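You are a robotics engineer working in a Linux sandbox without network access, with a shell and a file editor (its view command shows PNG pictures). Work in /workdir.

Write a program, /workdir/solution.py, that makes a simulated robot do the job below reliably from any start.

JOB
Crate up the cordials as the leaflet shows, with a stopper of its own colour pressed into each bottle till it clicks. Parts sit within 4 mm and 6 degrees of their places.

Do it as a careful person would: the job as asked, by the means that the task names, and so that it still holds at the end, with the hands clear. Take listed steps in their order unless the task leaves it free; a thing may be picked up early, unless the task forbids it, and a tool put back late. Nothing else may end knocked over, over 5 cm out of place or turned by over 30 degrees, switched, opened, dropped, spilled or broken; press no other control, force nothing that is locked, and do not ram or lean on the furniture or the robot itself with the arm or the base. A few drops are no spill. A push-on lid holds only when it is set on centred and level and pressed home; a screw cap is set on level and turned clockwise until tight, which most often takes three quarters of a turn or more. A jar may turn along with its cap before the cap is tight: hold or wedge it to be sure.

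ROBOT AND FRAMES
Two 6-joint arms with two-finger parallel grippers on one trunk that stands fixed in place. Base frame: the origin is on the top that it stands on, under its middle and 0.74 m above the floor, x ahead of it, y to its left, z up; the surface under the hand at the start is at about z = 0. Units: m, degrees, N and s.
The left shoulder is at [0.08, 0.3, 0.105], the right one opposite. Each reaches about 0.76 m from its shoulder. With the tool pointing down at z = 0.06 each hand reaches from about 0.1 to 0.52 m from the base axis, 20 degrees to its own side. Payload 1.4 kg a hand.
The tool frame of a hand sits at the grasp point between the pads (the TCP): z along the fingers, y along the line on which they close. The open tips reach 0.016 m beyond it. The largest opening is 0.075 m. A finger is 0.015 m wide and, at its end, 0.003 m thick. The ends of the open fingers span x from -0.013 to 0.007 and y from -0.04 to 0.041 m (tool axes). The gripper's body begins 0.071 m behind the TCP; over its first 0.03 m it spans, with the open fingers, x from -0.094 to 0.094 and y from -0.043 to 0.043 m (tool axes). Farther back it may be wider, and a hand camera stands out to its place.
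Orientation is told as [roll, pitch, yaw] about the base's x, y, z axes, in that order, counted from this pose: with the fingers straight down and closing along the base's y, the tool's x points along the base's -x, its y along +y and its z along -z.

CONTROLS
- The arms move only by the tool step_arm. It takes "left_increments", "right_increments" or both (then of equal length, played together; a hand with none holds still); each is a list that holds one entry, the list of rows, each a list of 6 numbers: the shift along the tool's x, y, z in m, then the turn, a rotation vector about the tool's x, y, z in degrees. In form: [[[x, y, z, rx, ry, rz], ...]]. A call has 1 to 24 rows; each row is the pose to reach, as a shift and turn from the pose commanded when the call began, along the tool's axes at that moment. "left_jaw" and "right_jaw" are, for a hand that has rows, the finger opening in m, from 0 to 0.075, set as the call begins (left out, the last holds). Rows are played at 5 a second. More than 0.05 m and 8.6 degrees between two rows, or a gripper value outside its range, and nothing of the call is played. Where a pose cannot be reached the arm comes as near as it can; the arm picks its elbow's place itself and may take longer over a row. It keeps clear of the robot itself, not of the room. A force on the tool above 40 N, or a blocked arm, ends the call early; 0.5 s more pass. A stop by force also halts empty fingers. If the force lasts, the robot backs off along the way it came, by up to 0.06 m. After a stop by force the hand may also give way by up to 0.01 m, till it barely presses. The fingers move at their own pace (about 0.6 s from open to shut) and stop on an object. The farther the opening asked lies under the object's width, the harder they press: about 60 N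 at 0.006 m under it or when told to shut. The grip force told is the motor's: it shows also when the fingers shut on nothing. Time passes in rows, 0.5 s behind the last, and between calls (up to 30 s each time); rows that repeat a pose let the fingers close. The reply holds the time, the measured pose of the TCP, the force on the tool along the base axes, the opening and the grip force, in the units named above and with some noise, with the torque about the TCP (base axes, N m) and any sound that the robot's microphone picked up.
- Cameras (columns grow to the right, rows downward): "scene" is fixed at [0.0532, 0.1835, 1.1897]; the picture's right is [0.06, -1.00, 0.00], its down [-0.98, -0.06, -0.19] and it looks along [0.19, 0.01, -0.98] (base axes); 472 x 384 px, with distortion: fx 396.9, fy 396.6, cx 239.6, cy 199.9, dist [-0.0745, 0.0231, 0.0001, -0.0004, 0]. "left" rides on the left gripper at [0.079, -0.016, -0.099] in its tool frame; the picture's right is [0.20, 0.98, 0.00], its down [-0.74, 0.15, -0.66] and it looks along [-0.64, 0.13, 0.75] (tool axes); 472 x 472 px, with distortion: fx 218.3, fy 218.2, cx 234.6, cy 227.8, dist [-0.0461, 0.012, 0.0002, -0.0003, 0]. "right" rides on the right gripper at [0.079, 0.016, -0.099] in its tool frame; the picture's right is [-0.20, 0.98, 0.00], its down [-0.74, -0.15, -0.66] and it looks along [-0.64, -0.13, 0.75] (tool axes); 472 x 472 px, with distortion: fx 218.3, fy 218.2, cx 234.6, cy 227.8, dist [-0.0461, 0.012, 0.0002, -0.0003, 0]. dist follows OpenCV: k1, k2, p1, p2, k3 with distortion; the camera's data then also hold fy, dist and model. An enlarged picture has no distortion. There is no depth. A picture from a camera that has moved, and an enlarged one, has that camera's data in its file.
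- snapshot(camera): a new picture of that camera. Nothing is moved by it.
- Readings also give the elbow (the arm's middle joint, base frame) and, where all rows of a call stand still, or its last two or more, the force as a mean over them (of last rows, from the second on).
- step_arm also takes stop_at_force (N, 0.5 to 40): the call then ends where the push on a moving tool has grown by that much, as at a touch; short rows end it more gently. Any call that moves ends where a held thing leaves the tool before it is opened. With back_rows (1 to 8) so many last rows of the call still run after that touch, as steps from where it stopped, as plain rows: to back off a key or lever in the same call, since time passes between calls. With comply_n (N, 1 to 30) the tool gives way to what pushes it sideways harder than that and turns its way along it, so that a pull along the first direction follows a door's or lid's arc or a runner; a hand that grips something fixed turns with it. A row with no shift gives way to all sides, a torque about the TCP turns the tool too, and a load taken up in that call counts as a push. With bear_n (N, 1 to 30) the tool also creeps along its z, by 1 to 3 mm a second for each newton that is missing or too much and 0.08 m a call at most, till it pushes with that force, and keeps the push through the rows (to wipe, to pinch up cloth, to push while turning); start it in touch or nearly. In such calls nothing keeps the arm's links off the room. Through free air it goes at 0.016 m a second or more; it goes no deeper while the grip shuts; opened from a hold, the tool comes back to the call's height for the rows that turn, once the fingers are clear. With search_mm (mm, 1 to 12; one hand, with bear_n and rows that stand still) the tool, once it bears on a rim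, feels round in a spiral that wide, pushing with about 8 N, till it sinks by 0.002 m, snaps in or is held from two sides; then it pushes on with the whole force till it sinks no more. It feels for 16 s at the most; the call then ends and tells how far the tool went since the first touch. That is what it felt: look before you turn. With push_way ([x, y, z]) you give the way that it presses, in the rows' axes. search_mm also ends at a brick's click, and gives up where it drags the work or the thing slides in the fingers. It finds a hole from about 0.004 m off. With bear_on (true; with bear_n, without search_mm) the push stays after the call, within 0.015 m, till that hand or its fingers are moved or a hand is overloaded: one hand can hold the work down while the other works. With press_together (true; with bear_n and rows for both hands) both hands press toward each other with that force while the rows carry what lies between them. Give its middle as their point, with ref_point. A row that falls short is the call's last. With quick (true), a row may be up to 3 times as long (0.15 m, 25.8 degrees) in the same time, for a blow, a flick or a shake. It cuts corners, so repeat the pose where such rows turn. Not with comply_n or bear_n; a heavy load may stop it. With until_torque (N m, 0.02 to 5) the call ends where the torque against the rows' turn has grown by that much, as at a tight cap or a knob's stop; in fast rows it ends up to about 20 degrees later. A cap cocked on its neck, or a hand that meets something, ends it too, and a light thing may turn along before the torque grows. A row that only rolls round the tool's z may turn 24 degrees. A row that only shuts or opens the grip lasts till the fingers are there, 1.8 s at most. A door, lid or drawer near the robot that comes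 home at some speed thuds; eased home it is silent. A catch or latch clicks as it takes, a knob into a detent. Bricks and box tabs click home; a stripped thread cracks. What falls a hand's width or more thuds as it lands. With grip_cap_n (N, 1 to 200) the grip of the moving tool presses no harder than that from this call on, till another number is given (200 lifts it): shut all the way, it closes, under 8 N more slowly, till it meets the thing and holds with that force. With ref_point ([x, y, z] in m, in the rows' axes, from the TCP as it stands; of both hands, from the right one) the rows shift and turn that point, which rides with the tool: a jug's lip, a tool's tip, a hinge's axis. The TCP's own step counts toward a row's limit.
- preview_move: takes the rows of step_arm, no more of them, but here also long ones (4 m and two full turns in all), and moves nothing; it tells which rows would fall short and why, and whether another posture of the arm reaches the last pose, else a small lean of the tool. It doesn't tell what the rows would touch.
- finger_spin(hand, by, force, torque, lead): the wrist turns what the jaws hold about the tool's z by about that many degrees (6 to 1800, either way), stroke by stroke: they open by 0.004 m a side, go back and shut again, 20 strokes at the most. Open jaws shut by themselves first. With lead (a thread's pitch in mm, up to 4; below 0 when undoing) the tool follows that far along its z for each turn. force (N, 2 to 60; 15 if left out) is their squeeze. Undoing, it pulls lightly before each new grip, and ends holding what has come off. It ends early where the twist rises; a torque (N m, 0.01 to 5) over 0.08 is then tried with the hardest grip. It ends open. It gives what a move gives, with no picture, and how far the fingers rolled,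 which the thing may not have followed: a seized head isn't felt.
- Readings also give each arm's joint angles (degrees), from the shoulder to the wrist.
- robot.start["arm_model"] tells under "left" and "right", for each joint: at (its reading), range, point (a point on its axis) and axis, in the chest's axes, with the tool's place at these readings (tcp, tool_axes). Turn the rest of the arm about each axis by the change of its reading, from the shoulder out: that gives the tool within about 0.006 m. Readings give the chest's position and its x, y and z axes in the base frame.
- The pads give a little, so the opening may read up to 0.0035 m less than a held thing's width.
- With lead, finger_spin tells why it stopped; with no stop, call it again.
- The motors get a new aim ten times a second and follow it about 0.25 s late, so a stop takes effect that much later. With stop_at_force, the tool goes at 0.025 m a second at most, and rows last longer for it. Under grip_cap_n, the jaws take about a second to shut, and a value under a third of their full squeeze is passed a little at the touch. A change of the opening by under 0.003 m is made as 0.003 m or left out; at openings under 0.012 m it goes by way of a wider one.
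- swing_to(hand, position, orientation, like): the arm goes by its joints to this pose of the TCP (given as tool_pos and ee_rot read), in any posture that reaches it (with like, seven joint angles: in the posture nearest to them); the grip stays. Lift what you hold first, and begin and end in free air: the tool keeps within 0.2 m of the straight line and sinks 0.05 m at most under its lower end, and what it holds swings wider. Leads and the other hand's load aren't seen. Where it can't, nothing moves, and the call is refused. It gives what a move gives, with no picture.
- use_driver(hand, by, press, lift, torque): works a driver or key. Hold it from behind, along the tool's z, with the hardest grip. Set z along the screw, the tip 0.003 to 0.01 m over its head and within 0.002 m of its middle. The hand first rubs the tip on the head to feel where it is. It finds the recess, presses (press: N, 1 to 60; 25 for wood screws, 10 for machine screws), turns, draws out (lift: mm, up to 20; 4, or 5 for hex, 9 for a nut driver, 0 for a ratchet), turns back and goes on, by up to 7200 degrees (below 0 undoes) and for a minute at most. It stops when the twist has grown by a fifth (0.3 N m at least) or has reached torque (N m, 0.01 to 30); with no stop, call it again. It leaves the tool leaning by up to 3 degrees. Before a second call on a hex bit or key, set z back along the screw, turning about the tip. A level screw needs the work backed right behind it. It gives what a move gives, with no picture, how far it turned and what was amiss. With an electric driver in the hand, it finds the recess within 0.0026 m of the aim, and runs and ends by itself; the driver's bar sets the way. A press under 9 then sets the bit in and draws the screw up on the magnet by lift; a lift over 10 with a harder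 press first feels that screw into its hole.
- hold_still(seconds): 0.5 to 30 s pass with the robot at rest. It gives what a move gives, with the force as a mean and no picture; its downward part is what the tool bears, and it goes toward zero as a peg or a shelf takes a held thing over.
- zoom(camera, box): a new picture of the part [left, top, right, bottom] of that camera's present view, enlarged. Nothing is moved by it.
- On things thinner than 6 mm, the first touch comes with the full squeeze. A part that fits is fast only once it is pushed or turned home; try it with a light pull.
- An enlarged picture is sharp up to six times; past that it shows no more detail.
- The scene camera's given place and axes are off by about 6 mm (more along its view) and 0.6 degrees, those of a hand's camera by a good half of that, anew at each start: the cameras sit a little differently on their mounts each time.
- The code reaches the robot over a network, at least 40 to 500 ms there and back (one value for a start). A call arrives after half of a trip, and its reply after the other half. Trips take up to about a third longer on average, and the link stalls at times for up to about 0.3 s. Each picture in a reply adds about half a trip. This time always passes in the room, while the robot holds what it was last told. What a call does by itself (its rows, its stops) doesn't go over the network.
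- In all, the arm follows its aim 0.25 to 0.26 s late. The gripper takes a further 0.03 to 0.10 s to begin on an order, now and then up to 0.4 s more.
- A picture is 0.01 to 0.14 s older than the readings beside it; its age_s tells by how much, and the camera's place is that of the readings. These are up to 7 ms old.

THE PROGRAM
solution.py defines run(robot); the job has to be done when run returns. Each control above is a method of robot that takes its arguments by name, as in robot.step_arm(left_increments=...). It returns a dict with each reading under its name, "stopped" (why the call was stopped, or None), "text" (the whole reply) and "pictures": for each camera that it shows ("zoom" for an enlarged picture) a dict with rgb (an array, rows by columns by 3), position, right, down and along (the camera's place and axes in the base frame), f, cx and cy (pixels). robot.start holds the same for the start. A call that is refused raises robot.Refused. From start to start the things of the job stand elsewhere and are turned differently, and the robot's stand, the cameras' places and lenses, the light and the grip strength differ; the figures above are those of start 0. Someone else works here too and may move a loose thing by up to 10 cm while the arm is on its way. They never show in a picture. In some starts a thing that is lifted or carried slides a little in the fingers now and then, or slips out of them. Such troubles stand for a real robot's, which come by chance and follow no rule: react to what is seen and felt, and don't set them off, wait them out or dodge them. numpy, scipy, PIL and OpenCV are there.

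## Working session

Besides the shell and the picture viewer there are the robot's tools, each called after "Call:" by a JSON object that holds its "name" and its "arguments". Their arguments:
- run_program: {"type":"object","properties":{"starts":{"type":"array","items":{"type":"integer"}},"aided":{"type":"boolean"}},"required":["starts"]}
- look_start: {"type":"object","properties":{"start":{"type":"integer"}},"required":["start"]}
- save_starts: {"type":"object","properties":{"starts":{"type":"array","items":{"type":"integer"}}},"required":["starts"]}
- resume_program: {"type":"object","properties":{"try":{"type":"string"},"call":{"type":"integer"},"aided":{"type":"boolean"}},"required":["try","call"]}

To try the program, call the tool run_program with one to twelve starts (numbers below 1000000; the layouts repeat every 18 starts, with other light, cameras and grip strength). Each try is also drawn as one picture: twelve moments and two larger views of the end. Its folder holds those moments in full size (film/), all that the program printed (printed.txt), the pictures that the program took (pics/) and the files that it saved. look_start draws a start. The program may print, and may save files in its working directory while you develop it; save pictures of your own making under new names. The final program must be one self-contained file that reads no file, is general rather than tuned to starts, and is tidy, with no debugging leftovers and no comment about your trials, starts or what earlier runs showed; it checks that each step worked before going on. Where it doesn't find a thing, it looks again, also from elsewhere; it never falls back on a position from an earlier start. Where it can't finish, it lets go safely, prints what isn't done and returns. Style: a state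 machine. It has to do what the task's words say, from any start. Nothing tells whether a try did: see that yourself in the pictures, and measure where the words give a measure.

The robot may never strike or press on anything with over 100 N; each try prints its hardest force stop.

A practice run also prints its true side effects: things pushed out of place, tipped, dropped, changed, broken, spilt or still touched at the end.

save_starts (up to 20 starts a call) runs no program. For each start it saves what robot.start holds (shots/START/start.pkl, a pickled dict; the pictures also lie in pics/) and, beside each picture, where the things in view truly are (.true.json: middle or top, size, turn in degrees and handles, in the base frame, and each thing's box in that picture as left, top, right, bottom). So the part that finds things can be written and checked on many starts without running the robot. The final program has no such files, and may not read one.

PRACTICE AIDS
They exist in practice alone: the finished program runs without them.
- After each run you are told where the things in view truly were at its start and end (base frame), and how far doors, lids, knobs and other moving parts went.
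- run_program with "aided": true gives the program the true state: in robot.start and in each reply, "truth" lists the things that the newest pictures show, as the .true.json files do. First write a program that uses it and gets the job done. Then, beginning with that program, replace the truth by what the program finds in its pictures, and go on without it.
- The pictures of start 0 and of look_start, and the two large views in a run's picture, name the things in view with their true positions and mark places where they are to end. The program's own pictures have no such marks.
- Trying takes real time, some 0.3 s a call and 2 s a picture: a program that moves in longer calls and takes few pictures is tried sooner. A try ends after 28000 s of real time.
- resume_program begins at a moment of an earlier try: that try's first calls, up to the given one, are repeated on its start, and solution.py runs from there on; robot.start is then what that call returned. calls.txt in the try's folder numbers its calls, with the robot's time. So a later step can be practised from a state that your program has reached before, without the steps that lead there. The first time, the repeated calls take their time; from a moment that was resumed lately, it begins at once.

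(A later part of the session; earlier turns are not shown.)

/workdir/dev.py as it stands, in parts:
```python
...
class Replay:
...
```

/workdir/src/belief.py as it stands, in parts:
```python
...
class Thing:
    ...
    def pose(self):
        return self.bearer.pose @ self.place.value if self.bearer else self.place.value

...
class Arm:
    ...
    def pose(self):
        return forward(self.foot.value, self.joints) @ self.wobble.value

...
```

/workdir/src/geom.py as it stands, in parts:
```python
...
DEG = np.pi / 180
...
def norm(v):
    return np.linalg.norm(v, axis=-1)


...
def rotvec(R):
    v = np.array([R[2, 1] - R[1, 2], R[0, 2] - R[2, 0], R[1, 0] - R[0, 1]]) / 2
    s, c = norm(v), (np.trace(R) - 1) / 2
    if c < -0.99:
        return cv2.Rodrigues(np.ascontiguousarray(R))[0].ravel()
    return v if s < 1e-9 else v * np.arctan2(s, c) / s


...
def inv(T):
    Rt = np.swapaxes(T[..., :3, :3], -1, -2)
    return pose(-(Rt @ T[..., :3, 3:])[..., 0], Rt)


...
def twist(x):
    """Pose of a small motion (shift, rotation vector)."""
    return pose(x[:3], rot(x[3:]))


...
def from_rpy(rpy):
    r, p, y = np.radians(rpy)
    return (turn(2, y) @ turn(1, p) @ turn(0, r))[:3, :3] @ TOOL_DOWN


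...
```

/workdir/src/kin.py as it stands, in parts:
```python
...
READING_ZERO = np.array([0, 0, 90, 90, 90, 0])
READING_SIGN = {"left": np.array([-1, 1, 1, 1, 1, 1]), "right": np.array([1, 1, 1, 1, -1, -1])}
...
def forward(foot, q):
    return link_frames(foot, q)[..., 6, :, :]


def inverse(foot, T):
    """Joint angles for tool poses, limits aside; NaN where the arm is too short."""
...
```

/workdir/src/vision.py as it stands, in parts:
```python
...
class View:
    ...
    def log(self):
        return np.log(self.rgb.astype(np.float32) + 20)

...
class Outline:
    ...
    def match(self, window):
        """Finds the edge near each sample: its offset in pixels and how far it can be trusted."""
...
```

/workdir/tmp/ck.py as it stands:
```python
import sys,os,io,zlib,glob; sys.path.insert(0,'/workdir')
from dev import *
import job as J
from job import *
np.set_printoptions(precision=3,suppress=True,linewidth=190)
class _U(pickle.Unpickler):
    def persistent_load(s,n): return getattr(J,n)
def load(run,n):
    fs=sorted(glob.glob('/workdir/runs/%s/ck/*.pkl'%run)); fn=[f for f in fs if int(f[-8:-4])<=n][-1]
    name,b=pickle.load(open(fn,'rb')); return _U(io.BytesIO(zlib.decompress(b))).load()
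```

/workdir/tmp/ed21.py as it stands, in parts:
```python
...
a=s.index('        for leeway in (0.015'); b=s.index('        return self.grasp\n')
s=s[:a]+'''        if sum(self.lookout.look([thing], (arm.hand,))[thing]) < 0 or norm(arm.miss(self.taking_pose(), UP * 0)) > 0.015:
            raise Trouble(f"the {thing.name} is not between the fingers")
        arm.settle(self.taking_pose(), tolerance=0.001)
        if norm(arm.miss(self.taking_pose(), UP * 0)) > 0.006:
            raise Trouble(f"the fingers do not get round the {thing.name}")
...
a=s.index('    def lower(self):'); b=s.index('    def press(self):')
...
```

```bash
cd /workdir && cat > tmp/t1.py <<'E'
from ck import *
np.set_printoptions(precision=1,suppress=True,linewidth=220)
for n in (532,538,543,545,548,550):
    j=load('019_start50',n); a=j.rig.arms['right']
    print(n,'aim',a.aim/DEG,'reading',a.reading/DEG,'joints',a.joints/DEG,'bias',a.bias/DEG,'zero',a.zero.value/DEG)
R=Replay('019_start50')
for k in (534,537,539,540,544):
    r=R.log[k][2]; T=pose(r['right_tool_pos'],from_rpy(r['right_ee_rot'])); q=np.radians((np.delete(r['right_joint angles'],2)-READING_ZERO)*READING_SIGN['right'])
    print(k,inverse(a.nominal_foot,T)/DEG,q/DEG,(forward(a.nominal_foot,q)-T)[:3,3]*1e3)
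print(R.log[544][2]['text'][:1500])
E
./py tmp/t1.py; cat src/belief.py
```

```text
532 aim [-20.7  13.5 -28.4  -2.9  42.6  70.4] reading [-20.2  13.6 -28.5  -3.5  42.3  69.8] joints [-19.   13.7 -28.3  -8.1  40.3  67.7] bias [-0.  -0.2  0.1  0.3 -0.1  0. ] zero [ 1.1 -0.3  0.2 -4.9 -1.8 -2.1]
538 aim [ 14.7  32.   -9.2 -55.   -1.8  -2.9] reading [ 14.9  33.4  -8.5 -54.7  -1.5  -2.8] joints [ 15.8  33.7  -8.4 -59.2  -3.3  -4.8] bias [-0.2 -0.7  0.1  0.  -0.   0. ] zero [ 1.1 -0.3  0.2 -4.9 -1.8 -2.1]
543 aim [ 13.8  41.3 -60.9 -19.6  -1.   -2.3] reading [ 14.4  43.5 -66.8 -17.7  -1.3  -2.9] joints [ 15.6  43.8 -66.6 -22.2  -3.1  -4.9] bias [-0.3 -1.4  0.8 -0.7 -0.   0.2] zero [ 1.1 -0.3  0.2 -4.9 -1.8 -2.1]
545 aim [ 13.8  41.3 -60.9 -19.6  -1.   -2.3] reading [ 14.5  56.1 -73.   -7.2  -1.4  -2.7] joints [ 15.6  56.4 -72.8 -11.8  -3.2  -4.8] bias [-0.3 -1.4  0.8 -0.7 -0.   0.2] zero [ 1.1 -0.3  0.2 -4.9 -1.8 -2.1]
548 aim [ 14.7  56.1 -70.   -6.3  -1.3  -2.7] reading [ 14.7  58.2 -72.1  -4.2  -1.4  -2.7] joints [ 15.6  58.5 -72.   -8.8  -3.1  -4.8] bias [0. 0. 0. 0. 0. 0.] zero [ 1.1 -0.3  0.2 -4.9 -1.8 -2.1]
550 aim [ 14.5  41.2 -62.6 -14.6  -1.4  -2.7] reading [ 14.6  40.3 -61.  -15.3  -1.2  -2.6] joints [ 15.6  40.6 -60.9 -19.7  -3.   -4.8] bias [ 0.   0.3 -0.3  0.3 -0.1 -0. ] zero [ 1.1 -0.3  0.2 -4.9 -1.8 -2.1]
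534 [14.4  nan  nan  nan -1.2 -2.4] [ 14.4  45.7 -68.5 -10.   -1.3  -2.4] [-0.  -0.2 -0.6]
537 [ 14.9  33.5  -8.3 -54.7  -1.6  -2.8] [ 14.9  33.5  -8.3 -54.8  -1.5  -2.8] [ 0.1  0.2 -0.1]
539 [14.7  nan  nan  nan -1.4 -2.7] [ 14.7  47.6 -73.9  -5.3  -1.4  -2.7] [ 0.   0.3 -0.6]
540 [ 14.5  43.7 -66.7 -17.9  -1.4  -2.8] [ 14.4  53.2 -86.2  -8.   -1.3  -2.8] [ 0.1 -0.4  0.4]
544 [14.5  nan  nan  nan -1.4 -2.7] [ 14.5  54.4 -72.6 -11.4  -1.4  -2.8] [ 0.3 -0.   0.1]
time_s: 1079.9
left_tool_pos: [0.4573, 0.3832, 0.2976]
left_ee_rot: [10.1, -55.9, -24.9]
left_ft_force: [-0.1, -0.8, -0.7]
left_wrist_torque: [0.05, 0.0, 0.14]
left_grip_width: 0.0749
left_grasp_force: 0.1
left_joint angles: [-20.0, -1.2, 0.0, 80.9, 48.6, 63.2, -26.3]
left_elbow: [0.0729, 0.3051, 0.3689]
right_tool_pos: [0.5726, -0.1693, 0.1615]
right_ee_rot: [0.1, -29.6, 11.4]
right_ft_force: [-11.6, -3.0, -8.7]
right_wrist_torque: [0.09, -0.29, 0.03]
right_grip_width: 0.0518
right_grasp_force: 0.0
right_joint angles: [14.5, 54.4, 0.0, 17.4, 78.6, 91.4, 2.8]
right_elbow: [0.287, -0.241, 0.2591]
left joints allow a turn about the tool's z of: [90.0, -150.0]
chest position: [-0.0, 0.0001, 0.105]
chest axes: [[1.0, 0.0001, -0.0001], [-0.0001, 1.0, 0.0], [0.0001, 0.0, 1.0]]
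stops so far: 2
stopped in row 12 (right hand): the arm was blocked; the commanded pose is now the measured one
from shapes import *

# ---------------------------------------------------------------- what is believed
# One Kalman filter holds the errors of the arms and cameras and the poses of all things.


class Belief:
    SIZE = 210

    def __init__(self):
        self.covariance, self.estimates = np.zeros((self.SIZE, self.SIZE)), []

    def values(self):
        return [e.value for e in self.estimates]

    def shift(self, values, change):
        """Sets every estimate to its entry in values plus its part of the change."""
        for e, value in zip(self.estimates, values):
            e.value = value + change[e.rows] if value.ndim == 1 else value @ twist(change[e.rows])

    def save(self):
        return self.values(), self.covariance.copy()

    def restore(self, saved):
        self.covariance = saved[1].copy()
        self.shift(saved[0], np.zeros(self.SIZE))


class Estimate:
    """Six numbers of the filter: a vector, or a pose whose error is counted in its own frame."""

    def __init__(self, belief, value, sigmas):
        self.belief, self.rows = belief, slice(6 * len(belief.estimates), 6 * len(belief.estimates) + 6)
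        belief.estimates.append(self)
        self.reset(value, sigmas)

    def fade(self, kept):
        self.belief.covariance[self.rows] *= kept
        self.belief.covariance[:, self.rows] *= kept

    def loosen(self, sigmas, frame=np.eye(4)):
        A = adjoint(frame) * sigmas
        self.belief.covariance[self.rows, self.rows] += A @ A.T

    def reset(self, value, sigmas, frame=np.eye(4)):
        self.value = np.array(value, float)
        self.fade(0)
        self.loosen(sigmas, frame)

    def mounted(self, T=np.eye(4), jacobian=None):
        """This pose on top of another, and how it moves (in the base frame) with the filter's errors."""
        T = T @ self.value
        jacobian = np.zeros((6, Belief.SIZE)) if jacobian is None else jacobian.copy()
        jacobian[:, self.rows] += adjoint(T)
        return T, jacobian


class Thing:
    """A thing of the job. Its pose is counted from what bears it: the table (None), another thing or an arm."""

    def __init__(self, belief, kind, shape, flavour=None):
        self.kind, self.shape, self.flavour = kind, shape, flavour
        self.name = f"{flavour} {kind}" if flavour else kind
        self.place, self.bearer, self.found = Estimate(belief, np.eye(4), 0), None, False

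    @property
    def known(self):
        return self.found and (self.bearer is None or self.bearer.known)

    @property
    def root(self):
        return self.bearer.root if isinstance(self.bearer, Thing) else self

    def rides_on(self, other):
        return self is other or isinstance(self.bearer, Thing) and self.bearer.rides_on(other)

    def frame(self):
        return self.place.mounted(*self.bearer.frame()) if self.bearer else self.place.mounted()

    @property
    def pose(self):
        return self.bearer.pose @ self.place.value if self.bearer else self.place.value

    @property
    def middle(self):
        return apply(self.pose, UP * self.shape.height / 2)

    def gap(self, balls):
        return (self.shape.distance(apply(inv(self.pose), balls[:, :3])) - balls[:, 3]).min()

    def put(self, T, sigmas, bearer=None, about=None):
        """Takes a new pose; the sigmas are counted in the frame `about`, else level, where the thing rests."""
        about = pose(apply(T, UP * self.shape.height / 2 * (T[2, 2] < 0.9))) if about is None else about
        self.place.reset(inv(bearer.pose) @ T if bearer else T, sigmas, inv(T) @ about)
        self.bearer, self.found = bearer, True

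    def loosen(self, scale):
        """Allows for a shift that was not seen: a slide in the fingers, play in its place, a push over the table."""
        frame = self.pose
        if isinstance(self.bearer, Arm):
            frame, sigmas = self.bearer.pose, spread([0.004, 0.0003, 0.004], np.radians([0.7, 6, 0.7]))
        elif self.bearer:
            sigmas = spread([0.0015, 0.0015, 0.003], np.radians([2, 2, 1]))
        elif frame[2, 2] > 0.9:
            sigmas = spread([0.008, 0.008, 0], np.radians([0, 0, 4]))
        else:
            frame, sigmas = pose(self.middle), spread([0.008, 0.008, 0.0005], np.radians([3, 3, 15]))
        self.place.loosen(sigmas * scale, inv(self.pose) @ frame)


class Arm:
    """Where an arm truly is, given what its motors read."""
    FLEX = np.radians([0, 0.03, 0.19, 0.25, 0.9, 0])
    PLAY = np.radians([0.13, 0.02, 0.01, 0.02, 0.05, 0.08])
    WOBBLE = spread(0.0004, 0.08 * DEG)
    known = True

    def __init__(self, belief, hand, start):
        self.hand, self.nominal_foot = hand, flat_pose(0.06, 0.3 * SIDE[hand])
        tool = pose(start[hand + "_tool_pos"], from_rpy(start[hand + "_ee_rot"]))
        self.nominal_mount = inv(tool) @ camera_pose(start["pictures"][hand])
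        self.foot = Estimate(belief, self.nominal_foot, np.array([0.006, 0.006, 0.003, 0.012, 0.012, 0.002]))
        self.zero = Estimate(belief, np.zeros(6), np.radians([1.5, 1.5, 2, 2.5, 3, 2.5]))
        self.flex = Estimate(belief, self.FLEX, self.FLEX * 0.5)
        self.play = Estimate(belief, self.PLAY, self.PLAY * 0.4)
        self.wobble = Estimate(belief, np.eye(4), self.WOBBLE)
        self.mount = Estimate(belief, self.nominal_mount, spread(0.0035, 0.35 * DEG))
        self.reading, self.trail = inverse(self.nominal_foot, tool), np.zeros(6)
        self.jaw, self.load, self.push = start[hand + "_grip_width"], None, 0.0

    def take_reading(self, q):
        change = q - self.reading
        self.trail = np.clip(self.trail + change / self.PLAY, -1, 1)
        kept = np.exp(-np.abs(change).max() / 0.3)
        self.wobble.value = twist(untwist(self.wobble.value) * kept)
        self.wobble.fade(kept)
        self.wobble.loosen(self.WOBBLE * np.sqrt(1 - kept ** 2))
        self.reading = q

    def load_torques(self, frames):
        """Torques from the weight of what is held, and from pushing it straight down on to something."""
        if self.load is None:
            return np.zeros(6)
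        middle = apply(frames[6] @ self.load.place.value, UP * self.load.shape.height * 0.4)
        pads = apply(frames[6], (PAD_MIDDLE, 0, 0.009 * (self.load.kind == "stopper")))
        return joint_torques(frames, middle, -9.81 * self.load.shape.mass * UP) + joint_torques(frames, pads, self.push * UP)

    def torques(self, q):
        frames = link_frames(self.nominal_foot, q + self.zero.value)
        return weight_torques(frames) + self.load_torques(frames)

    def bent(self, q):
        """The true joint angles at a reading."""
        return q + self.zero.value + self.flex.value * self.torques(q) - self.play.value * self.trail

    def unbent(self, joints):
        """The reading at which the true joint angles are these."""
        q = joints - self.zero.value
        return q + joints - self.bent(q)

    @property
    def joints(self):
        return self.bent(self.reading)

    @property
    def pose(self):
        return forward(self.foot.value, self.joints) @ self.wobble.value

    def frame(self):
        foot, jacobian = self.foot.mounted()
        frames = link_frames(foot, self.joints)
        twists = joint_twists(frames)
        jacobian[:, self.zero.rows] = twists
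        jacobian[:, self.flex.rows] = twists * self.torques(self.reading)
        jacobian[:, self.play.rows] = -twists * self.trail
        return self.wobble.mounted(frames[6], jacobian)

    def balls(self):
        frames = link_frames(self.foot.value, self.joints)
        frames[6] = frames[6] @ self.wobble.value
        return arm_balls(frames, hand_balls(self.hand, self.jaw))

    def camera(self):
        return self.mount.mounted(*self.frame())


def camera_pose(picture):
    return pose(picture["position"], orthonormal(np.array([picture[k] for k in ("right", "down", "along")]).T))
```

```bash
cd /workdir && cat > tmp/t2.py <<'E'
import re,glob,numpy as np,sys
rows=[]
for f in sorted(glob.glob('runs/%s_*/log.txt'%sys.argv[1])):
    last={}
    for l in open(f):
        m=re.match(r'\s*(\d+).*go (\w+) \[(.*?)\] miss \[(.*?)\]',l)
        if m:
            q=np.array(m[3].split(),float); e=np.array(m[4].split(),float)
            rows.append((np.linalg.norm(e),f[5:16],int(m[1]),m[2],q,e,last.get(m[2])))
            last[m[2]]=q[2]
E=np.array([r[0] for r in rows]); print(len(E),np.percentile(E,[50,75,90,95,99]))
for r in rows:
    if r[0]>9: print(r[1:])
E
./py tmp/t2.py 019
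```

```text
682 [2.13421856 3.23107096 4.28427034 5.56390138 8.31853949]
('019_start43', 639, 'left', array([-22.,  44., -31., -37.,  14.,  29.]), array([ -4. ,   0.4, -11.8]), np.float64(-66.0))
('019_start50', 371, 'right', array([ 25.,  37., -40., -41.,  -4.,  -5.]), array([ -4.5,  -1.9, -15.3]), np.float64(-66.0))
('019_start50', 537, 'right', array([ 16.,  33., -10., -59.,  -3.,  -5.]), array([ -8.4,  -0.3, -13.4]), np.float64(-61.0))
('019_start50', 540, 'right', array([ 15.,  43., -62., -23.,  -3.,  -5.]), array([ 2.3,  4. , 20.7]), np.float64(-10.0))
('019_start50', 594, 'right', array([ 16.,  34., -10., -59.,  -3.,  -5.]), array([ -8.6,   0.6, -11.3]), np.float64(-62.0))
('019_start50', 641, 'left', array([-24.,  53., -46., -29., -29., -50.]), array([ -3.7,   4.8, -10.9]), np.float64(-62.0))
```

```bash
cd /workdir && cat > tmp/t3.py <<'E'
from ck import *
np.set_printoptions(precision=1,suppress=True,linewidth=220)
def follow_cmd(run,n0,hand,upto):
    j=load(run,n0); a=j.rig.arms[hand]; R=Replay(run); T=forward(a.nominal_foot,a.aim)
    n0=max(int(f[-8:-4]) for f in glob.glob('runs/%s/ck/*.pkl'%run) if int(f[-8:-4])<=n0)
    for k in range(n0+1,upto+1):
        n,kw,r=R.log[k][:3]
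        if hand+'_increments' in kw:
            rows=np.array(kw[hand+'_increments'][0]); Ts=[T@twist(np.r_[w[:3],w[3:]*DEG]) for w in rows]; T=Ts[-1]
            M=pose(r[hand+'_tool_pos'],from_rpy(r[hand+'_ee_rot'])); q=(np.delete(r[hand+'_joint angles'],2)-READING_ZERO)*READING_SIGN[hand]
            print(k,len(rows),'aim',inverse(a.nominal_foot,T)/DEG,'read',q,'dev',(T-M)[:3,3]*1e3,'%.0f'%(norm((T-M)[:3,3])*1e3),'%.1f'%(norm(rotvec((inv(T)@M)[:3,:3]))/DEG),(r['stopped'] or '')[:70])
            if r['stopped']:
                for t in Ts[-8:]: print('      ',inverse(a.nominal_foot,t)/DEG, (t-M)[:3,3]*1e3)
                break
if __name__=='__main__': follow_cmd(sys.argv[1],int(sys.argv[2]),sys.argv[3],int(sys.argv[4]))
E
./py tmp/t3.py 019_start50 425 left 440; ./py tmp/t3.py 019_start41 600 left 618 | tail -22;  ./py tmp/t3.py 019_start37 860 left 876 | tail -16
```

```text
422 24 aim [-56.6  30.  -32.4 -74.1 -10.4 -15.5] read [-56.3  28.5 -30.2 -74.1 -11.  -15.8] dev [ 2.2 -6.1  2.5] 7 0.7 
423 15 aim [-63.7  60.5 -58.6 -85.9  -6.   -3.8] read [-64.   60.1 -59.3 -85.3  -5.4  -4.2] dev [ 2.5 -0.3 -8.3] 9 0.7 
426 5 aim [-63.6  56.8 -49.  -92.3  -6.   -3.6] read [-63.9  58.  -50.3 -91.1  -5.8  -4. ] dev [1.8 2.5 8.7] 9 1.2 
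428 6 aim [-63.4  58.6 -50.9 -90.9  -6.5  -3.7] read [-63.8  58.3 -51.7 -90.3  -5.9  -3.9] dev [ 3.1  1.  -7.7] 8 0.6 
429 5 aim [-63.2  56.8 -49.3 -92.4  -6.5  -4.2] read [-63.5  58.3 -51.8 -90.5  -6.1  -4. ] dev [1.6 3.3 5.2] 6 0.9 
430 16 aim [ -63.2   56.1  -39.9 -101.3   -6.    -4.3] read [ -63.4   57.   -40.6 -100.4   -5.9   -4. ] dev [1.3 1.8 9.1] 9 1.2 
432 5 aim [ -63.8   57.6  -40.9 -100.1   -5.8   -4.3] read [-63.6  57.2 -41.4 -99.8  -5.9  -4. ] dev [-1.7 -1.2 -8.1] 8 0.7 
433 3 aim [ -64.1   57.6  -39.7 -101.3   -5.7   -4.3] read [ -63.8   57.3  -40.8 -100.7   -5.8   -4. ] dev [ -3.2  -0.8 -11.4] 12 0.9 
434 3 aim [-64.2  55.9 -41.  -99.9  -5.6  -4.3] read [-63.9  57.1 -40.9 -99.9  -5.8  -4. ] dev [-3.4 -0.3 16.4] 17 1.5 
435 3 aim [ -64.3   55.9  -41.2 -101.1   -5.5   -4.3] read [ -64.    57.   -40.9 -100.7   -5.8   -4.1] dev [-2.8 -0.5 18.2] 18 1.8 
436 5 aim [ -64.3   55.9  -41.2 -101.1   -5.5   -4.3] read [ -64.    57.   -40.9 -100.7   -5.9   -4.2] dev [-2.7 -0.5 18.5] 19 1.9 
437 14 aim [-64.2  55.9 -49.5 -98.1  -5.7  -4.4] read [-64.1  57.1 -48.1 -93.9  -5.8  -4.4] dev [-0.6 -2.2 45.4] 45 6.9 
440 24 aim [-52.7  45.  -55.6 -84.1  -6.7  -5.1] read [-53.3  50.1 -56.9 -74.5  -6.1  -4.6] dev [-2.4 11.1 88.4] 89 13.5 stopped in row 24 (left hand): the arm was blocked; the commanded pose
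       [-61.3  41.2 -52.9 -84.8 -20.9  -5.7] [-134.   -41.4  110.5]
       [-59.7  42.6 -53.9 -85.2 -17.9  -5.4] [-106.8  -36.9  105.2]
       [-58.2  44.  -54.9 -85.6 -14.8  -5.1] [-79.8 -30.7  99.6]
       [-56.6  45.4 -56.  -85.9 -11.8  -4.8] [-53.1 -23.1  93.7]
       [-55.1  46.8 -57.  -86.2  -8.7  -4.6] [-26.9 -14.   87.7]
       [-53.6  48.2 -58.  -86.6  -5.7  -4.3] [-1.2 -3.3 81.4]
       [-53.3  48.4 -58.2 -86.6  -5.2  -4.2] [ 2.7 -1.6 80.4]
       [-52.7  45.  -55.6 -84.1  -6.7  -5.1] [-2.4 11.1 88.4]
602 7 aim [-24.7  13.1 -11.1 -45.5  -7.   -9.7] read [-24.7  13.9 -11.9 -44.7  -7.3  -9.5] dev [-0.1  0.8  2.8] 3 0.9 
603 7 aim [-24.9  12.8  -9.  -47.3  -7.   -9.3] read [-24.8  13.5  -9.8 -46.5  -7.2  -9.4] dev [-0.6  0.   1.6] 2 0.6 
604 6 aim [-25.1  13.7  -7.7 -48.5  -6.9  -9.2] read [-24.9  13.5  -8.9 -47.8  -7.3  -9.4] dev [-0.9  0.  -8.7] 9 0.8 
605 6 aim [-25.1  12.5  -6.3 -49.6  -6.9  -9.2] read [-24.9  12.6  -7.2 -49.5  -7.2  -9.4] dev [-2.4  0.6 -5.4] 6 0.8 
606 6 aim [-25.1  15.4  -7.7 -43.4  -6.5  -9.2] read [-25.   13.5  -9.  -47.1  -7.   -9.3] dev [-13.7   7.1 -29.9] 34 6.9 
607 5 aim [-25.1  16.5  -7.4 -40.6  -6.2  -9.2] read [-25.   14.1  -9.8 -46.1  -6.9  -9.3] dev [-22.8  12.5 -43.4] 51 10.4 
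608 3 aim [-24.8  16.4  -6.1 -39.4  -6.5  -9.2] read [-24.8  14.1  -9.8 -46.   -7.   -9.4] dev [-30.8  16.1 -52. ] 63 12.7 
609 3 aim [-24.5  17.1  -5.6 -38.   -6.5  -9.2] read [-24.7  13.6  -8.8 -46.7  -7.1  -9.4] dev [-36.2  20.  -60.5] 73 15.5 
610 5 aim [-24.4  18.3  -5.6 -35.9  -5.8  -9.2] read [-24.6  13.8  -9.  -46.3  -7.1  -9.4] dev [-41.9  24.9 -69.8] 85 18.4 
611 5 aim [-24.4  19.   -5.1 -34.3  -5.6  -9.3] read [-24.6  13.9  -9.1 -46.2  -7.1  -9.3] dev [-49.6  28.8 -78.1] 97 21.0 
612 3 aim [-24.7  19.6  -4.5 -32.8  -5.4  -9.3] read [-24.8  14.1  -9.4 -45.8  -7.1  -9.3] dev [-57.3  32.8 -85.4] 108 23.4 
613 3 aim [-25.   20.4  -4.  -32.2  -5.2  -9.2] read [-25.   14.2  -9.1 -45.7  -7.   -9.2] dev [-61.1  33.8 -90.4] 114 24.8 
614 3 aim [-25.1  21.1  -3.5 -30.8  -4.9  -9.2] read [-24.9  14.6  -9.2 -45.5  -7.   -9.2] dev [-68.9  37.5 -95.3] 123 27.0 
615 3 aim [-25.   21.1  -3.  -29.4  -4.8  -9.3] read [-24.9  14.7  -9.4 -45.3  -6.9  -9.2] dev [-75.8  41.5 -97.7] 130 28.8 
616 3 aim [-25.   21.8  -2.5 -28.   -4.6  -9.3] read [-25.   14.9  -9.2 -45.3  -6.8  -9.2] dev [ -83.2   46.  -101.2] 139 31.0 
617 5 aim [-24.8  22.4  -1.9 -26.6  -4.4  -9.7] read [-24.8  14.9  -9.1 -45.3  -6.8  -9.4] dev [ -90.6   50.2 -106.5] 149 33.4 
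618 5 aim [-24.5  23.   -1.4 -25.2  -4.3  -9.9] read [-24.8  14.2  -9.6 -47.8  -7.   -9.4] dev [-105.4   59.9 -125.5] 174 39.6 stopped in row 5 (left hand): the arm was blocked; the commanded pose 
       [-24.6  22.9  -1.7 -26.7  -4.4  -9.9] [ -98.7   55.7 -124.5]
       [-24.5  23.   -1.6 -26.1  -4.3  -9.9] [-101.5   57.5 -124.9]
       [-24.5  23.   -1.5 -25.4  -4.3  -9.9] [-104.4   59.3 -125.3]
       [-24.5  23.   -1.4 -25.2  -4.3  -9.9] [-105.4   59.9 -125.5]
       [-24.5  23.   -1.4 -25.2  -4.3  -9.9] [-105.4   59.9 -125.5]
864 3 aim [-30.3  38.3 -50.7 -35.   -3.1  -0. ] read [-30.3  39.3 -51.3 -34.1  -3.4  -0.2] dev [0.5 0.3 7.9] 8 1.3 
865 10 aim [-30.4  37.1 -47.1 -37.4  -3.1   0.1] read [-30.3  38.6 -48.6 -36.   -3.4  -0.2] dev [-0.6  0.2  8.2] 8 1.5 
866 10 aim [-30.5  35.9 -44.2 -39.6  -3.6   0.2] read [-30.5  36.8 -44.8 -38.7  -3.2   0. ] dev [-0.7 -1.1  7.3] 7 1.4 
867 9 aim [-30.2  34.9 -40.9 -41.9  -3.6  -0.2] read [-30.3  35.7 -41.2 -41.4  -3.2   0. ] dev [-0.3  0.3  6.8] 7 1.1 
868 7 aim [-30.   34.3 -38.7 -43.5  -3.7  -0.2] read [-30.2  34.8 -38.8 -43.3  -3.3   0. ] dev [0.1 0.8 4.6] 5 0.7 
869 6 aim [-29.9  35.2 -36.7 -45.   -3.7  -0.2] read [-30.2  34.6 -37.6 -45.4  -3.4   0. ] dev [ -0.7   2.4 -13.1] 13 1.9 
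870 6 aim [-29.9  37.8 -39.1 -38.1  -3.6  -0.2] read [-30.1  35.7 -40.1 -42.2  -3.5  -0.1] dev [-10.9   9.  -35.3] 38 7.2 
871 5 aim [-29.9  39.3 -39.1 -35.2  -3.5  -0.2] read [-30.1  36.2 -40.8 -41.5  -3.7  -0.1] dev [-19.   13.9 -52.8] 58 11.1 
872 3 aim [-29.9  40.  -38.5 -33.6  -3.    0.2] read [-30.2  36.2 -40.6 -41.6  -3.5   0.2] dev [-25.2  18.9 -65.2] 72 14.1 
873 3 aim [-29.9  40.8 -37.8 -32.   -2.9  -0.2] read [-30.2  36.3 -40.8 -41.1  -3.4   0.1] dev [-30.9  22.6 -76.2] 85 16.5 
874 3 aim [-29.9  40.9 -36.7 -30.9  -2.8  -0.2] read [-30.2  36.  -40.  -41.6  -3.3   0.1] dev [-37.2  26.6 -84.2] 96 18.8 
875 3 aim [-30.   42.2 -36.6 -28.7  -3.3  -0.2] read [-30.2  36.4 -40.6 -41.   -3.7   0. ] dev [-46.2  29.8 -96.9] 111 22.2 
876 3 aim [-29.9  43.  -36.1 -27.1  -2.8  -0.3] read [-30.2  35.9 -40.6 -42.8  -3.6   0. ] dev [ -57.3   38.8 -116.5] 135 27.3 stopped in row 3 (left hand): the arm was blocked; the commanded pose 
       [-29.9  42.8 -36.2 -27.6  -2.9  -0.3] [ -55.2   37.4 -113.8]
       [-29.9  43.  -36.1 -27.1  -2.8  -0.3] [ -57.3   38.8 -116.5]
       [-29.9  43.  -36.1 -27.1  -2.8  -0.3] [ -57.3   38.8 -116.5]
```

```bash
cd /workdir && ./lg 019_start37 850 906 | grep -v "fit scene 0\|fit right 0\|fit left 0" | cut -c1-190; grep "APPROACH" runs/019_start37/log.txt | cut -c1-5,12-150 | sed 's/  */ /g'
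```

```text
 851 fit left stopper n65 s0.79 err[-2.7 5. 0.2] tilt 1.0/0 | bottle n60 s0.49 err[-2.7 4.6 -0.4] tilt 0.3/0 miss [ 3.6 5.5 33.2]
 851 fit right stopper n64 s0.62 err[-1.6 6.1 0.2] tilt 0.8/0 | bottle n64 s0.55 err[-1.5 5.7 -0.4] tilt 0.3/0 miss [ 3.3 5.7 33.1]
 851 fit scene stopper n21 s0.56 err[-2.3 5.4 0.1] tilt 0.6/0 | bottle n29 s0.63 err[-2.2 5. -0.4] tilt 0.3/0 miss [ 3.3 5.7 33.1]
 852 glide l miss [ 0.6 0.5 -3.2] h 17.8 push 0.0 F [ 1. 0. -1.] jaw 28.8 tilt 0.4
 853 glide l miss [-0.3 0.6 4.2] h 25.2 push 0.0 F [ 6. -3. 4.] jaw 28.8 tilt 0.2
 854 glide l miss [ 0. -1.1 -0.6] h 20.4 push 0.0 F [-4. 2. -4.] jaw 28.8 tilt 0.3
 855 glide l miss [-1. -0.7 -0.6] h 20.4 push 0.0 F [-6. 3. -4.] jaw 28.8 tilt 0.3
 856 glide l miss [-0.2 -0.9 0.2] h 21.2 push 0.0 F [-6. 4. -4.] jaw 28.8 tilt 0.2
 859 fit left stopper n71 s0.77 err[-2.1 5.1 0.1] tilt 0.8/1 | bottle n51 s0.52 err[-3.3 5.8 -0. ] tilt 0.2/0 miss [ 0.7 -1.8 20.7]
 859 fit right stopper n64 s0.64 err[-1.7 6.4 0.4] tilt 0.4/1 | bottle n65 s0.58 err[-1.8 6.5 -0.3] tilt 0.1/0 miss [-0.7 -1.1 21.2]
 859 fit scene stopper n21 s0.53 err[-2.3 5.3 0.4] tilt 0.5/1 | bottle n29 s0.51 err[-2.4 5.4 -0.3] tilt 0.1/0 miss [-0.6 -1.1 21.2]
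 860 glide l miss [ 0.1 -1.5 0.4] h 21.4 push 0.0 F [-6. 2. -5.] jaw 28.8 tilt 0.1
 861 glide l miss [-1.5 0. -2.4] h 18.6 push 0.0 F [ 6. -4. 3.] jaw 28.8 tilt 0.4
 862 glide l miss [-0.5 -0. -2.8] h 18.2 push 0.0 F [-1. -1. 0.] jaw 28.8 tilt 0.4
 863 glide l miss [ 0.9 -0.7 2.3] h 23.3 push 0.0 F [-3. 2. -1.] jaw 28.8 tilt 0.4
 864 glide l miss [ 0.3 1.1 -1. ] h 20.0 push 0.0 F [ 6. -3. 3.] jaw 28.8 tilt 0.3
 864 LOWER
 865 glide l miss [ 1.2 0.8 -1.5] h 13.6 push 0.0 F [ 6. -3. 3.] jaw 28.8 tilt 0.4
 866 glide l miss [0.2 0. 1.9] h 11.9 push 0.0 F [ 6. -3. 4.] jaw 28.8 tilt 0.3
 867 glide l miss [ 0.8 -0.4 2.3] h 5.3 push 0.0 F [ 6. -4. 3.] jaw 28.8 tilt 0.6
 868 glide l miss [ 1. -0.3 4.4] h 2.4 push 0.0 F [ 4. -4. 3.] jaw 28.8 tilt 0.9
 869 glide l miss [ 4.9 -2.8 9. ] h 2.0 push 0.0 F [ 4. -2. 6.] jaw 28.8 tilt 2.0
 870 glide l miss [ 1. -0.9 1.9] h 1.9 push 5.0 F [-1. 1. 4.] jaw 28.8 tilt 0.5
 870 PRESS
 871 glide l miss [ 0.6 -0.7 -0.3] h 1.6 push 8.0 F [-5. 2. 3.] jaw 28.8 tilt 0.2
 872 glide l miss [ 0.9 -1.2 -0.1] h 1.7 push 10.0 F [ 2. -2. 12.] jaw 28.8 tilt 0.3
 873 glide l miss [-0.3 0.1 -1.3] h 0.6 push 12.0 F [-2. 1. 9.] jaw 28.8 tilt 0.3
 874 glide l miss [-0. 0.7 -1.6] h 0.2 push 14.0 F [-1. 0. 12.] jaw 28.8 tilt 0.3
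 875 glide l miss [-0.9 -0.4 -1.9] h -0.0 push 16.0 F [-4. 2. 11.] jaw 28.8 tilt 0.4
 876 STOPPED stopped in row 3 (left hand): the arm was blocked; the commanded pose is now the measured one
 877 RELEASE
 878 glide l miss [ 1.1 -0.5 -0.1] h 2.8 push 0.1 F [ 4. -2. 3.] jaw 28.8 tilt 0.2
 881 glide l miss [ 0.3 -0.1 0.8] push 0.0 F [-5. 3. -2.] jaw 51.6 tilt 0.3
 881 VERIFY
 884 fit left stopper n53 s0.90 err[-1.1 4.6 0.1] tilt 0.9/0
 884 fit right stopper n55 s0.60 err[-2.1 4. 0.2] tilt 1.3/0
 884 fit scene stopper n18 s0.52 err[-2.4 5. 0.2] tilt 1.4/0
 884 TROUBLE the apple stopper did not click
 884 RECOVER
 885 CHOOSE
 885 APPROACH apple stopper [542.6 13. 175.2] left lean 44 [ 0. 0. 27.5] price 3.6 to [542.6 13.2 158.7]
 886 go right [ 6. 25. -39. -8. 41. 47.] miss [-1.8 2.1 0.5]
 887 go left [-31. 42. -58. -28. -1. -1.] miss [ 0.2 2.8 -2.8]
 890 go left [-31. 42. -58. -28. -1. -1.] miss [ 0.7 -0.9 2.7]
 890 REACH
 892 fit left stopper n53 s0.90 err[-2.5 5.3 -0.1] tilt 1.3/0
 892 fit scene stopper n20 s0.41 err[-2.5 5.3 -0.2] tilt 1.1/0
 893 glide l miss [ -1.4 0.8 -15.9] push 0.0 F [ 5. -3. 3.] jaw 51.6 tilt 2.4
 894 glide l miss [ 0.5 -0.6 9.1] push 0.0 F [ 5. -3. 2.] jaw 51.6 tilt 1.6
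 895 glide l miss [-1.2 0.1 4.3] push 0.0 F [-7. 4. -6.] jaw 51.6 tilt 0.5
 896 glide l miss [-0.6 -0.3 2.9] push 0.0 F [-6. 3. -4.] jaw 51.6 tilt 0.4
 898 glide l miss [-0.3 -0.2 -0.6] push 0.0 F [ 2. -2. 0.] jaw 51.6 tilt 0.4
 899 fit left stopper n55 s0.70 err[-3.6 6.2 -0.2] tilt 1.3/0
 899 GRASP
 900 LIFT
 901 glide l miss [ 0.9 -1.2 2.9] h 31.9 push 0.0 F [-5. 2. -4.] jaw 29.1 tilt 0.5
 903 fit left stopper n71 s0.74 err[-2. 4.2 -0.7] tilt 3.7/1 | bottle n42 s0.51 err[-3.6 6.4 -0.3] tilt 0.2/0 miss [ 3.8 -2.3 32.2]
 903 fit scene stopper n18 s0.56 err[-2. 4.1 -0.6] tilt 3.5/1 | bottle n33 s0.59 err[-3.1 6. -0.3] tilt 0.2/0 miss [ 3.2 -2.1 32.3]
 904 CARRY
 904 TROUBLE the apple stopper can't be set down as it is held
 904 RECOVER
 904 LIFT
 905 glide l miss [ 1.1 -0.5 -2. ] h 32.3 push 0.0 F [ 3. -2. 2.] jaw 28.8 tilt 0.3
 60 APPROACH crate [558.2 37.7 36.8] right lean 44 [ 0. -61. 74.] price 1.0 to [521.2 37.7 -0.2]
 91 APPROACH long divider [397.5 427.2 54.6] left lean 36 [ 0. 0. 66.] price 3.4 to [523.6 34.6 8. ]
 154 APPROACH crate [523.7 34.2 37. ] right lean 36 [ 0. -61. 74.] price 0.7 to [521.2 37.7 -0.2]
 190 APPROACH short divider [353.6 405.7 55.2] left lean 36 [-34. 0. 80.] price 3.1 to [547.4 53.7 7.9]
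 244 APPROACH short divider [309.1 383.6 55.1] left lean 28 [-34. 0. 80.] price 1.9 to [499.9 19. 7.8]
 304 APPROACH plum bottle [ 480.1 -144. 82.3] left lean 60 [ 0. 0. 153.] price 1.8 to [588.9 48.8 8.2]
 356 APPROACH apple bottle [ 565.9 -118.9 82.9] right lean 60 [ 0. 0. 153.] price 1.8 to [542.2 12.3 8. ]
 407 APPROACH rhubarb bottle [ 360.7 -262.7 82.5] right lean 44 [ 0. 0. 153.] price 1.0 to [495.1 -23.7 7.8]
 454 APPROACH rhubarb bottle [368.7 40. 82.6] left lean 52 [ 0. 0. 153.] price 1.3 to [552.9 94.8 7.9]
 503 APPROACH apple bottle [126.5 -25.5 82.5] left lean 44 [ 0. 0. 153.] price 1.1 to [506.1 59.3 7.8]
 560 APPROACH plum bottle [ 260.9 -188.9 82.3] left lean 44 [ 0. 0. 153.] price 1.1 to [459. 23. 7.7]
 612 APPROACH plum stopper [ 157.6 -275.7 14.4] left lean 52 [ 0. 0. 27.7] price 8.6 to [587.5 47.7 152.3]
 779 APPROACH plum stopper [586.4 48.2 175.7] left lean 52 [ 0. 0. 27.7] price 13.9 to [586.9 48. 158.9]
 828 APPROACH apple stopper [337.9 168. 14.7] left lean 44 [ 0. 0. 27.5] price 2.6 to [541.3 14.8 159. ]
 885 APPROACH apple stopper [542.6 13. 175.2] left lean 44 [ 0. 0. 27.5] price 3.6 to [542.6 13.2 158.7]
 943 APPROACH apple stopper [ 150.6 -158. 14.5] left lean 44 [ 0. 0. 27.5] price 2.3 to [541.7 13.8 158.7]
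 997 APPROACH apple stopper [ 150. -163.5 14.3] left lean 44 [ 0. 0. 27.5] price 2.3 to [541.8 13.8 158.7]
```

```bash
cd /workdir && cat src/lab.py; cat build.py; grep -h "blocked" runs/0[01]*/log.txt runs/0[01]*/printed.txt 2>/dev/null | cut -c1-120 | head -30
```

```text
class Lab:
    def __init__(s,robot):
        s.robot=robot; s.log=[('start',{},robot.start)]; s.r=robot.start
        s.K={h:Kin(robot.start,h) for h in('left','right')}
    def call(s,name,**kw):
        try: r=getattr(s.robot,name)(**kw)
        except s.robot.Refused as e:
            print('refused',name,e); return None
        if 'left_tool_pos' in r: s.r=r
        s.log.append((name,kw,r)); return r
    def pose(s,h): return np.array(s.r[h+'_tool_pos']),rpy2R(s.r[h+'_ee_rot'])
    def q(s,h): return np.radians(np.array(s.r[h+'_joint angles'])[[0,1,3,4,5,6]])
    def go(s,h,p,R):
        q=s.K[h].ik(np.array(p),R)
        if q is None: print('no ik',p); return None
        return s.call('swing_to',hand=h,position=list(map(float,p)),orientation=list(map(float,R2rpy(R))),like=list(map(float,np.insert(np.degrees(q),2,0))))
    def save(s): pickle.dump(s.log,open('log.pkl','wb'))
import sys,re
mods=sys.argv[1].split(',') if len(sys.argv)>1 and sys.argv[1] else None
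order='geom kin shapes belief vision space rig survey look plan job'.split()
files=[f'src/{m}.py' for m in (mods or order)]+sys.argv[2:]
out=''
for f in files:
    s=open(f).read()
    s=re.sub(r'^from (%s) import \*\n+'%'|'.join(order),'',s,flags=re.M)
    out+=('\n\n' if out else '')+s.strip('\n')+'\n'
open('solution.py','w').write(out); print(len(out.splitlines()),'lines')
 569 1123s STOPPED stopped in row 4 (left hand): the arm was blocked; the commanded pose is now the measured one
 582 1147s STOPPED stopped in row 5 (left hand): the arm was blocked; the commanded pose is now the measured one
 596 1172s STOPPED stopped in row 3 (left hand): the arm was blocked; the commanded pose is now the measured one
 610 1197s STOPPED stopped in row 3 (left hand): the arm was blocked; the commanded pose is now the measured one
 655 1271s STOPPED stopped in row 6 (left hand): the arm was blocked; the commanded pose is now the measured one
 668 1296s STOPPED stopped in row 6 (left hand): the arm was blocked; the commanded pose is now the measured one
 680 1318s STOPPED stopped in row 5 (left hand): the arm was blocked; the commanded pose is now the measured one
 693 1342s STOPPED stopped in row 5 (left hand): the arm was blocked; the commanded pose is now the measured one
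 884 1705s STOPPED stopped in row 6 (left hand): the arm was blocked; the commanded pose is now the measured one
 912 1756s STOPPED stopped in row 6 (left hand): the arm was blocked; the commanded pose is now the measured one
 926 1782s STOPPED stopped in row 5 (left hand): the arm was blocked; the commanded pose is now the measured one
1067 2047s STOPPED stopped in row 3 (right hand): the arm was blocked; the commanded pose is now the measured one
1080 2070s STOPPED stopped in row 3 (right hand): the arm was blocked; the commanded pose is now the measured one
1092 2094s STOPPED stopped in row 5 (right hand): the arm was blocked; the commanded pose is now the measured one
1105 2118s STOPPED stopped in row 5 (right hand): the arm was blocked; the commanded pose is now the measured one
1114 2135s STOPPED stopped in row 5 (right hand): the arm was blocked; the commanded pose is now the measured one
1158 2204s STOPPED stopped in row 5 (right hand): the arm was blocked; the commanded pose is now the measured one
1169 2225s STOPPED stopped in row 5 (right hand): the arm was blocked; the commanded pose is now the measured one
1181 2248s STOPPED stopped in row 5 (right hand): the arm was blocked; the commanded pose is now the measured one
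1192 2268s STOPPED stopped in row 5 (right hand): the arm was blocked; the commanded pose is now the measured one
1203 2289s STOPPED stopped in row 5 (right hand): the arm was blocked; the commanded pose is now the measured one
1251 2363s STOPPED stopped in row 4 (right hand): the arm was blocked; the commanded pose is now the measured one
1263 2385s STOPPED stopped in row 5 (right hand): the arm was blocked; the commanded pose is now the measured one
1276 2408s STOPPED stopped in row 3 (right hand): the arm was blocked; the commanded pose is now the measured one
1287 2429s STOPPED stopped in row 5 (right hand): the arm was blocked; the commanded pose is now the measured one
 876 1785s STOPPED stopped in row 3 (left hand): the arm was blocked; the commanded pose is now the measured one
 618 1234s STOPPED stopped in row 5 (left hand): the arm was blocked; the commanded pose is now the measured one
 440  878s STOPPED stopped in row 24 (left hand): the arm was blocked; the commanded pose is now the measured one
 544 1080s STOPPED stopped in row 12 (right hand): the arm was blocked; the commanded pose is now the measured one
 547 1087s STOPPED stopped in row 13 (right hand): the arm was blocked; the commanded pose is now the measured one
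```

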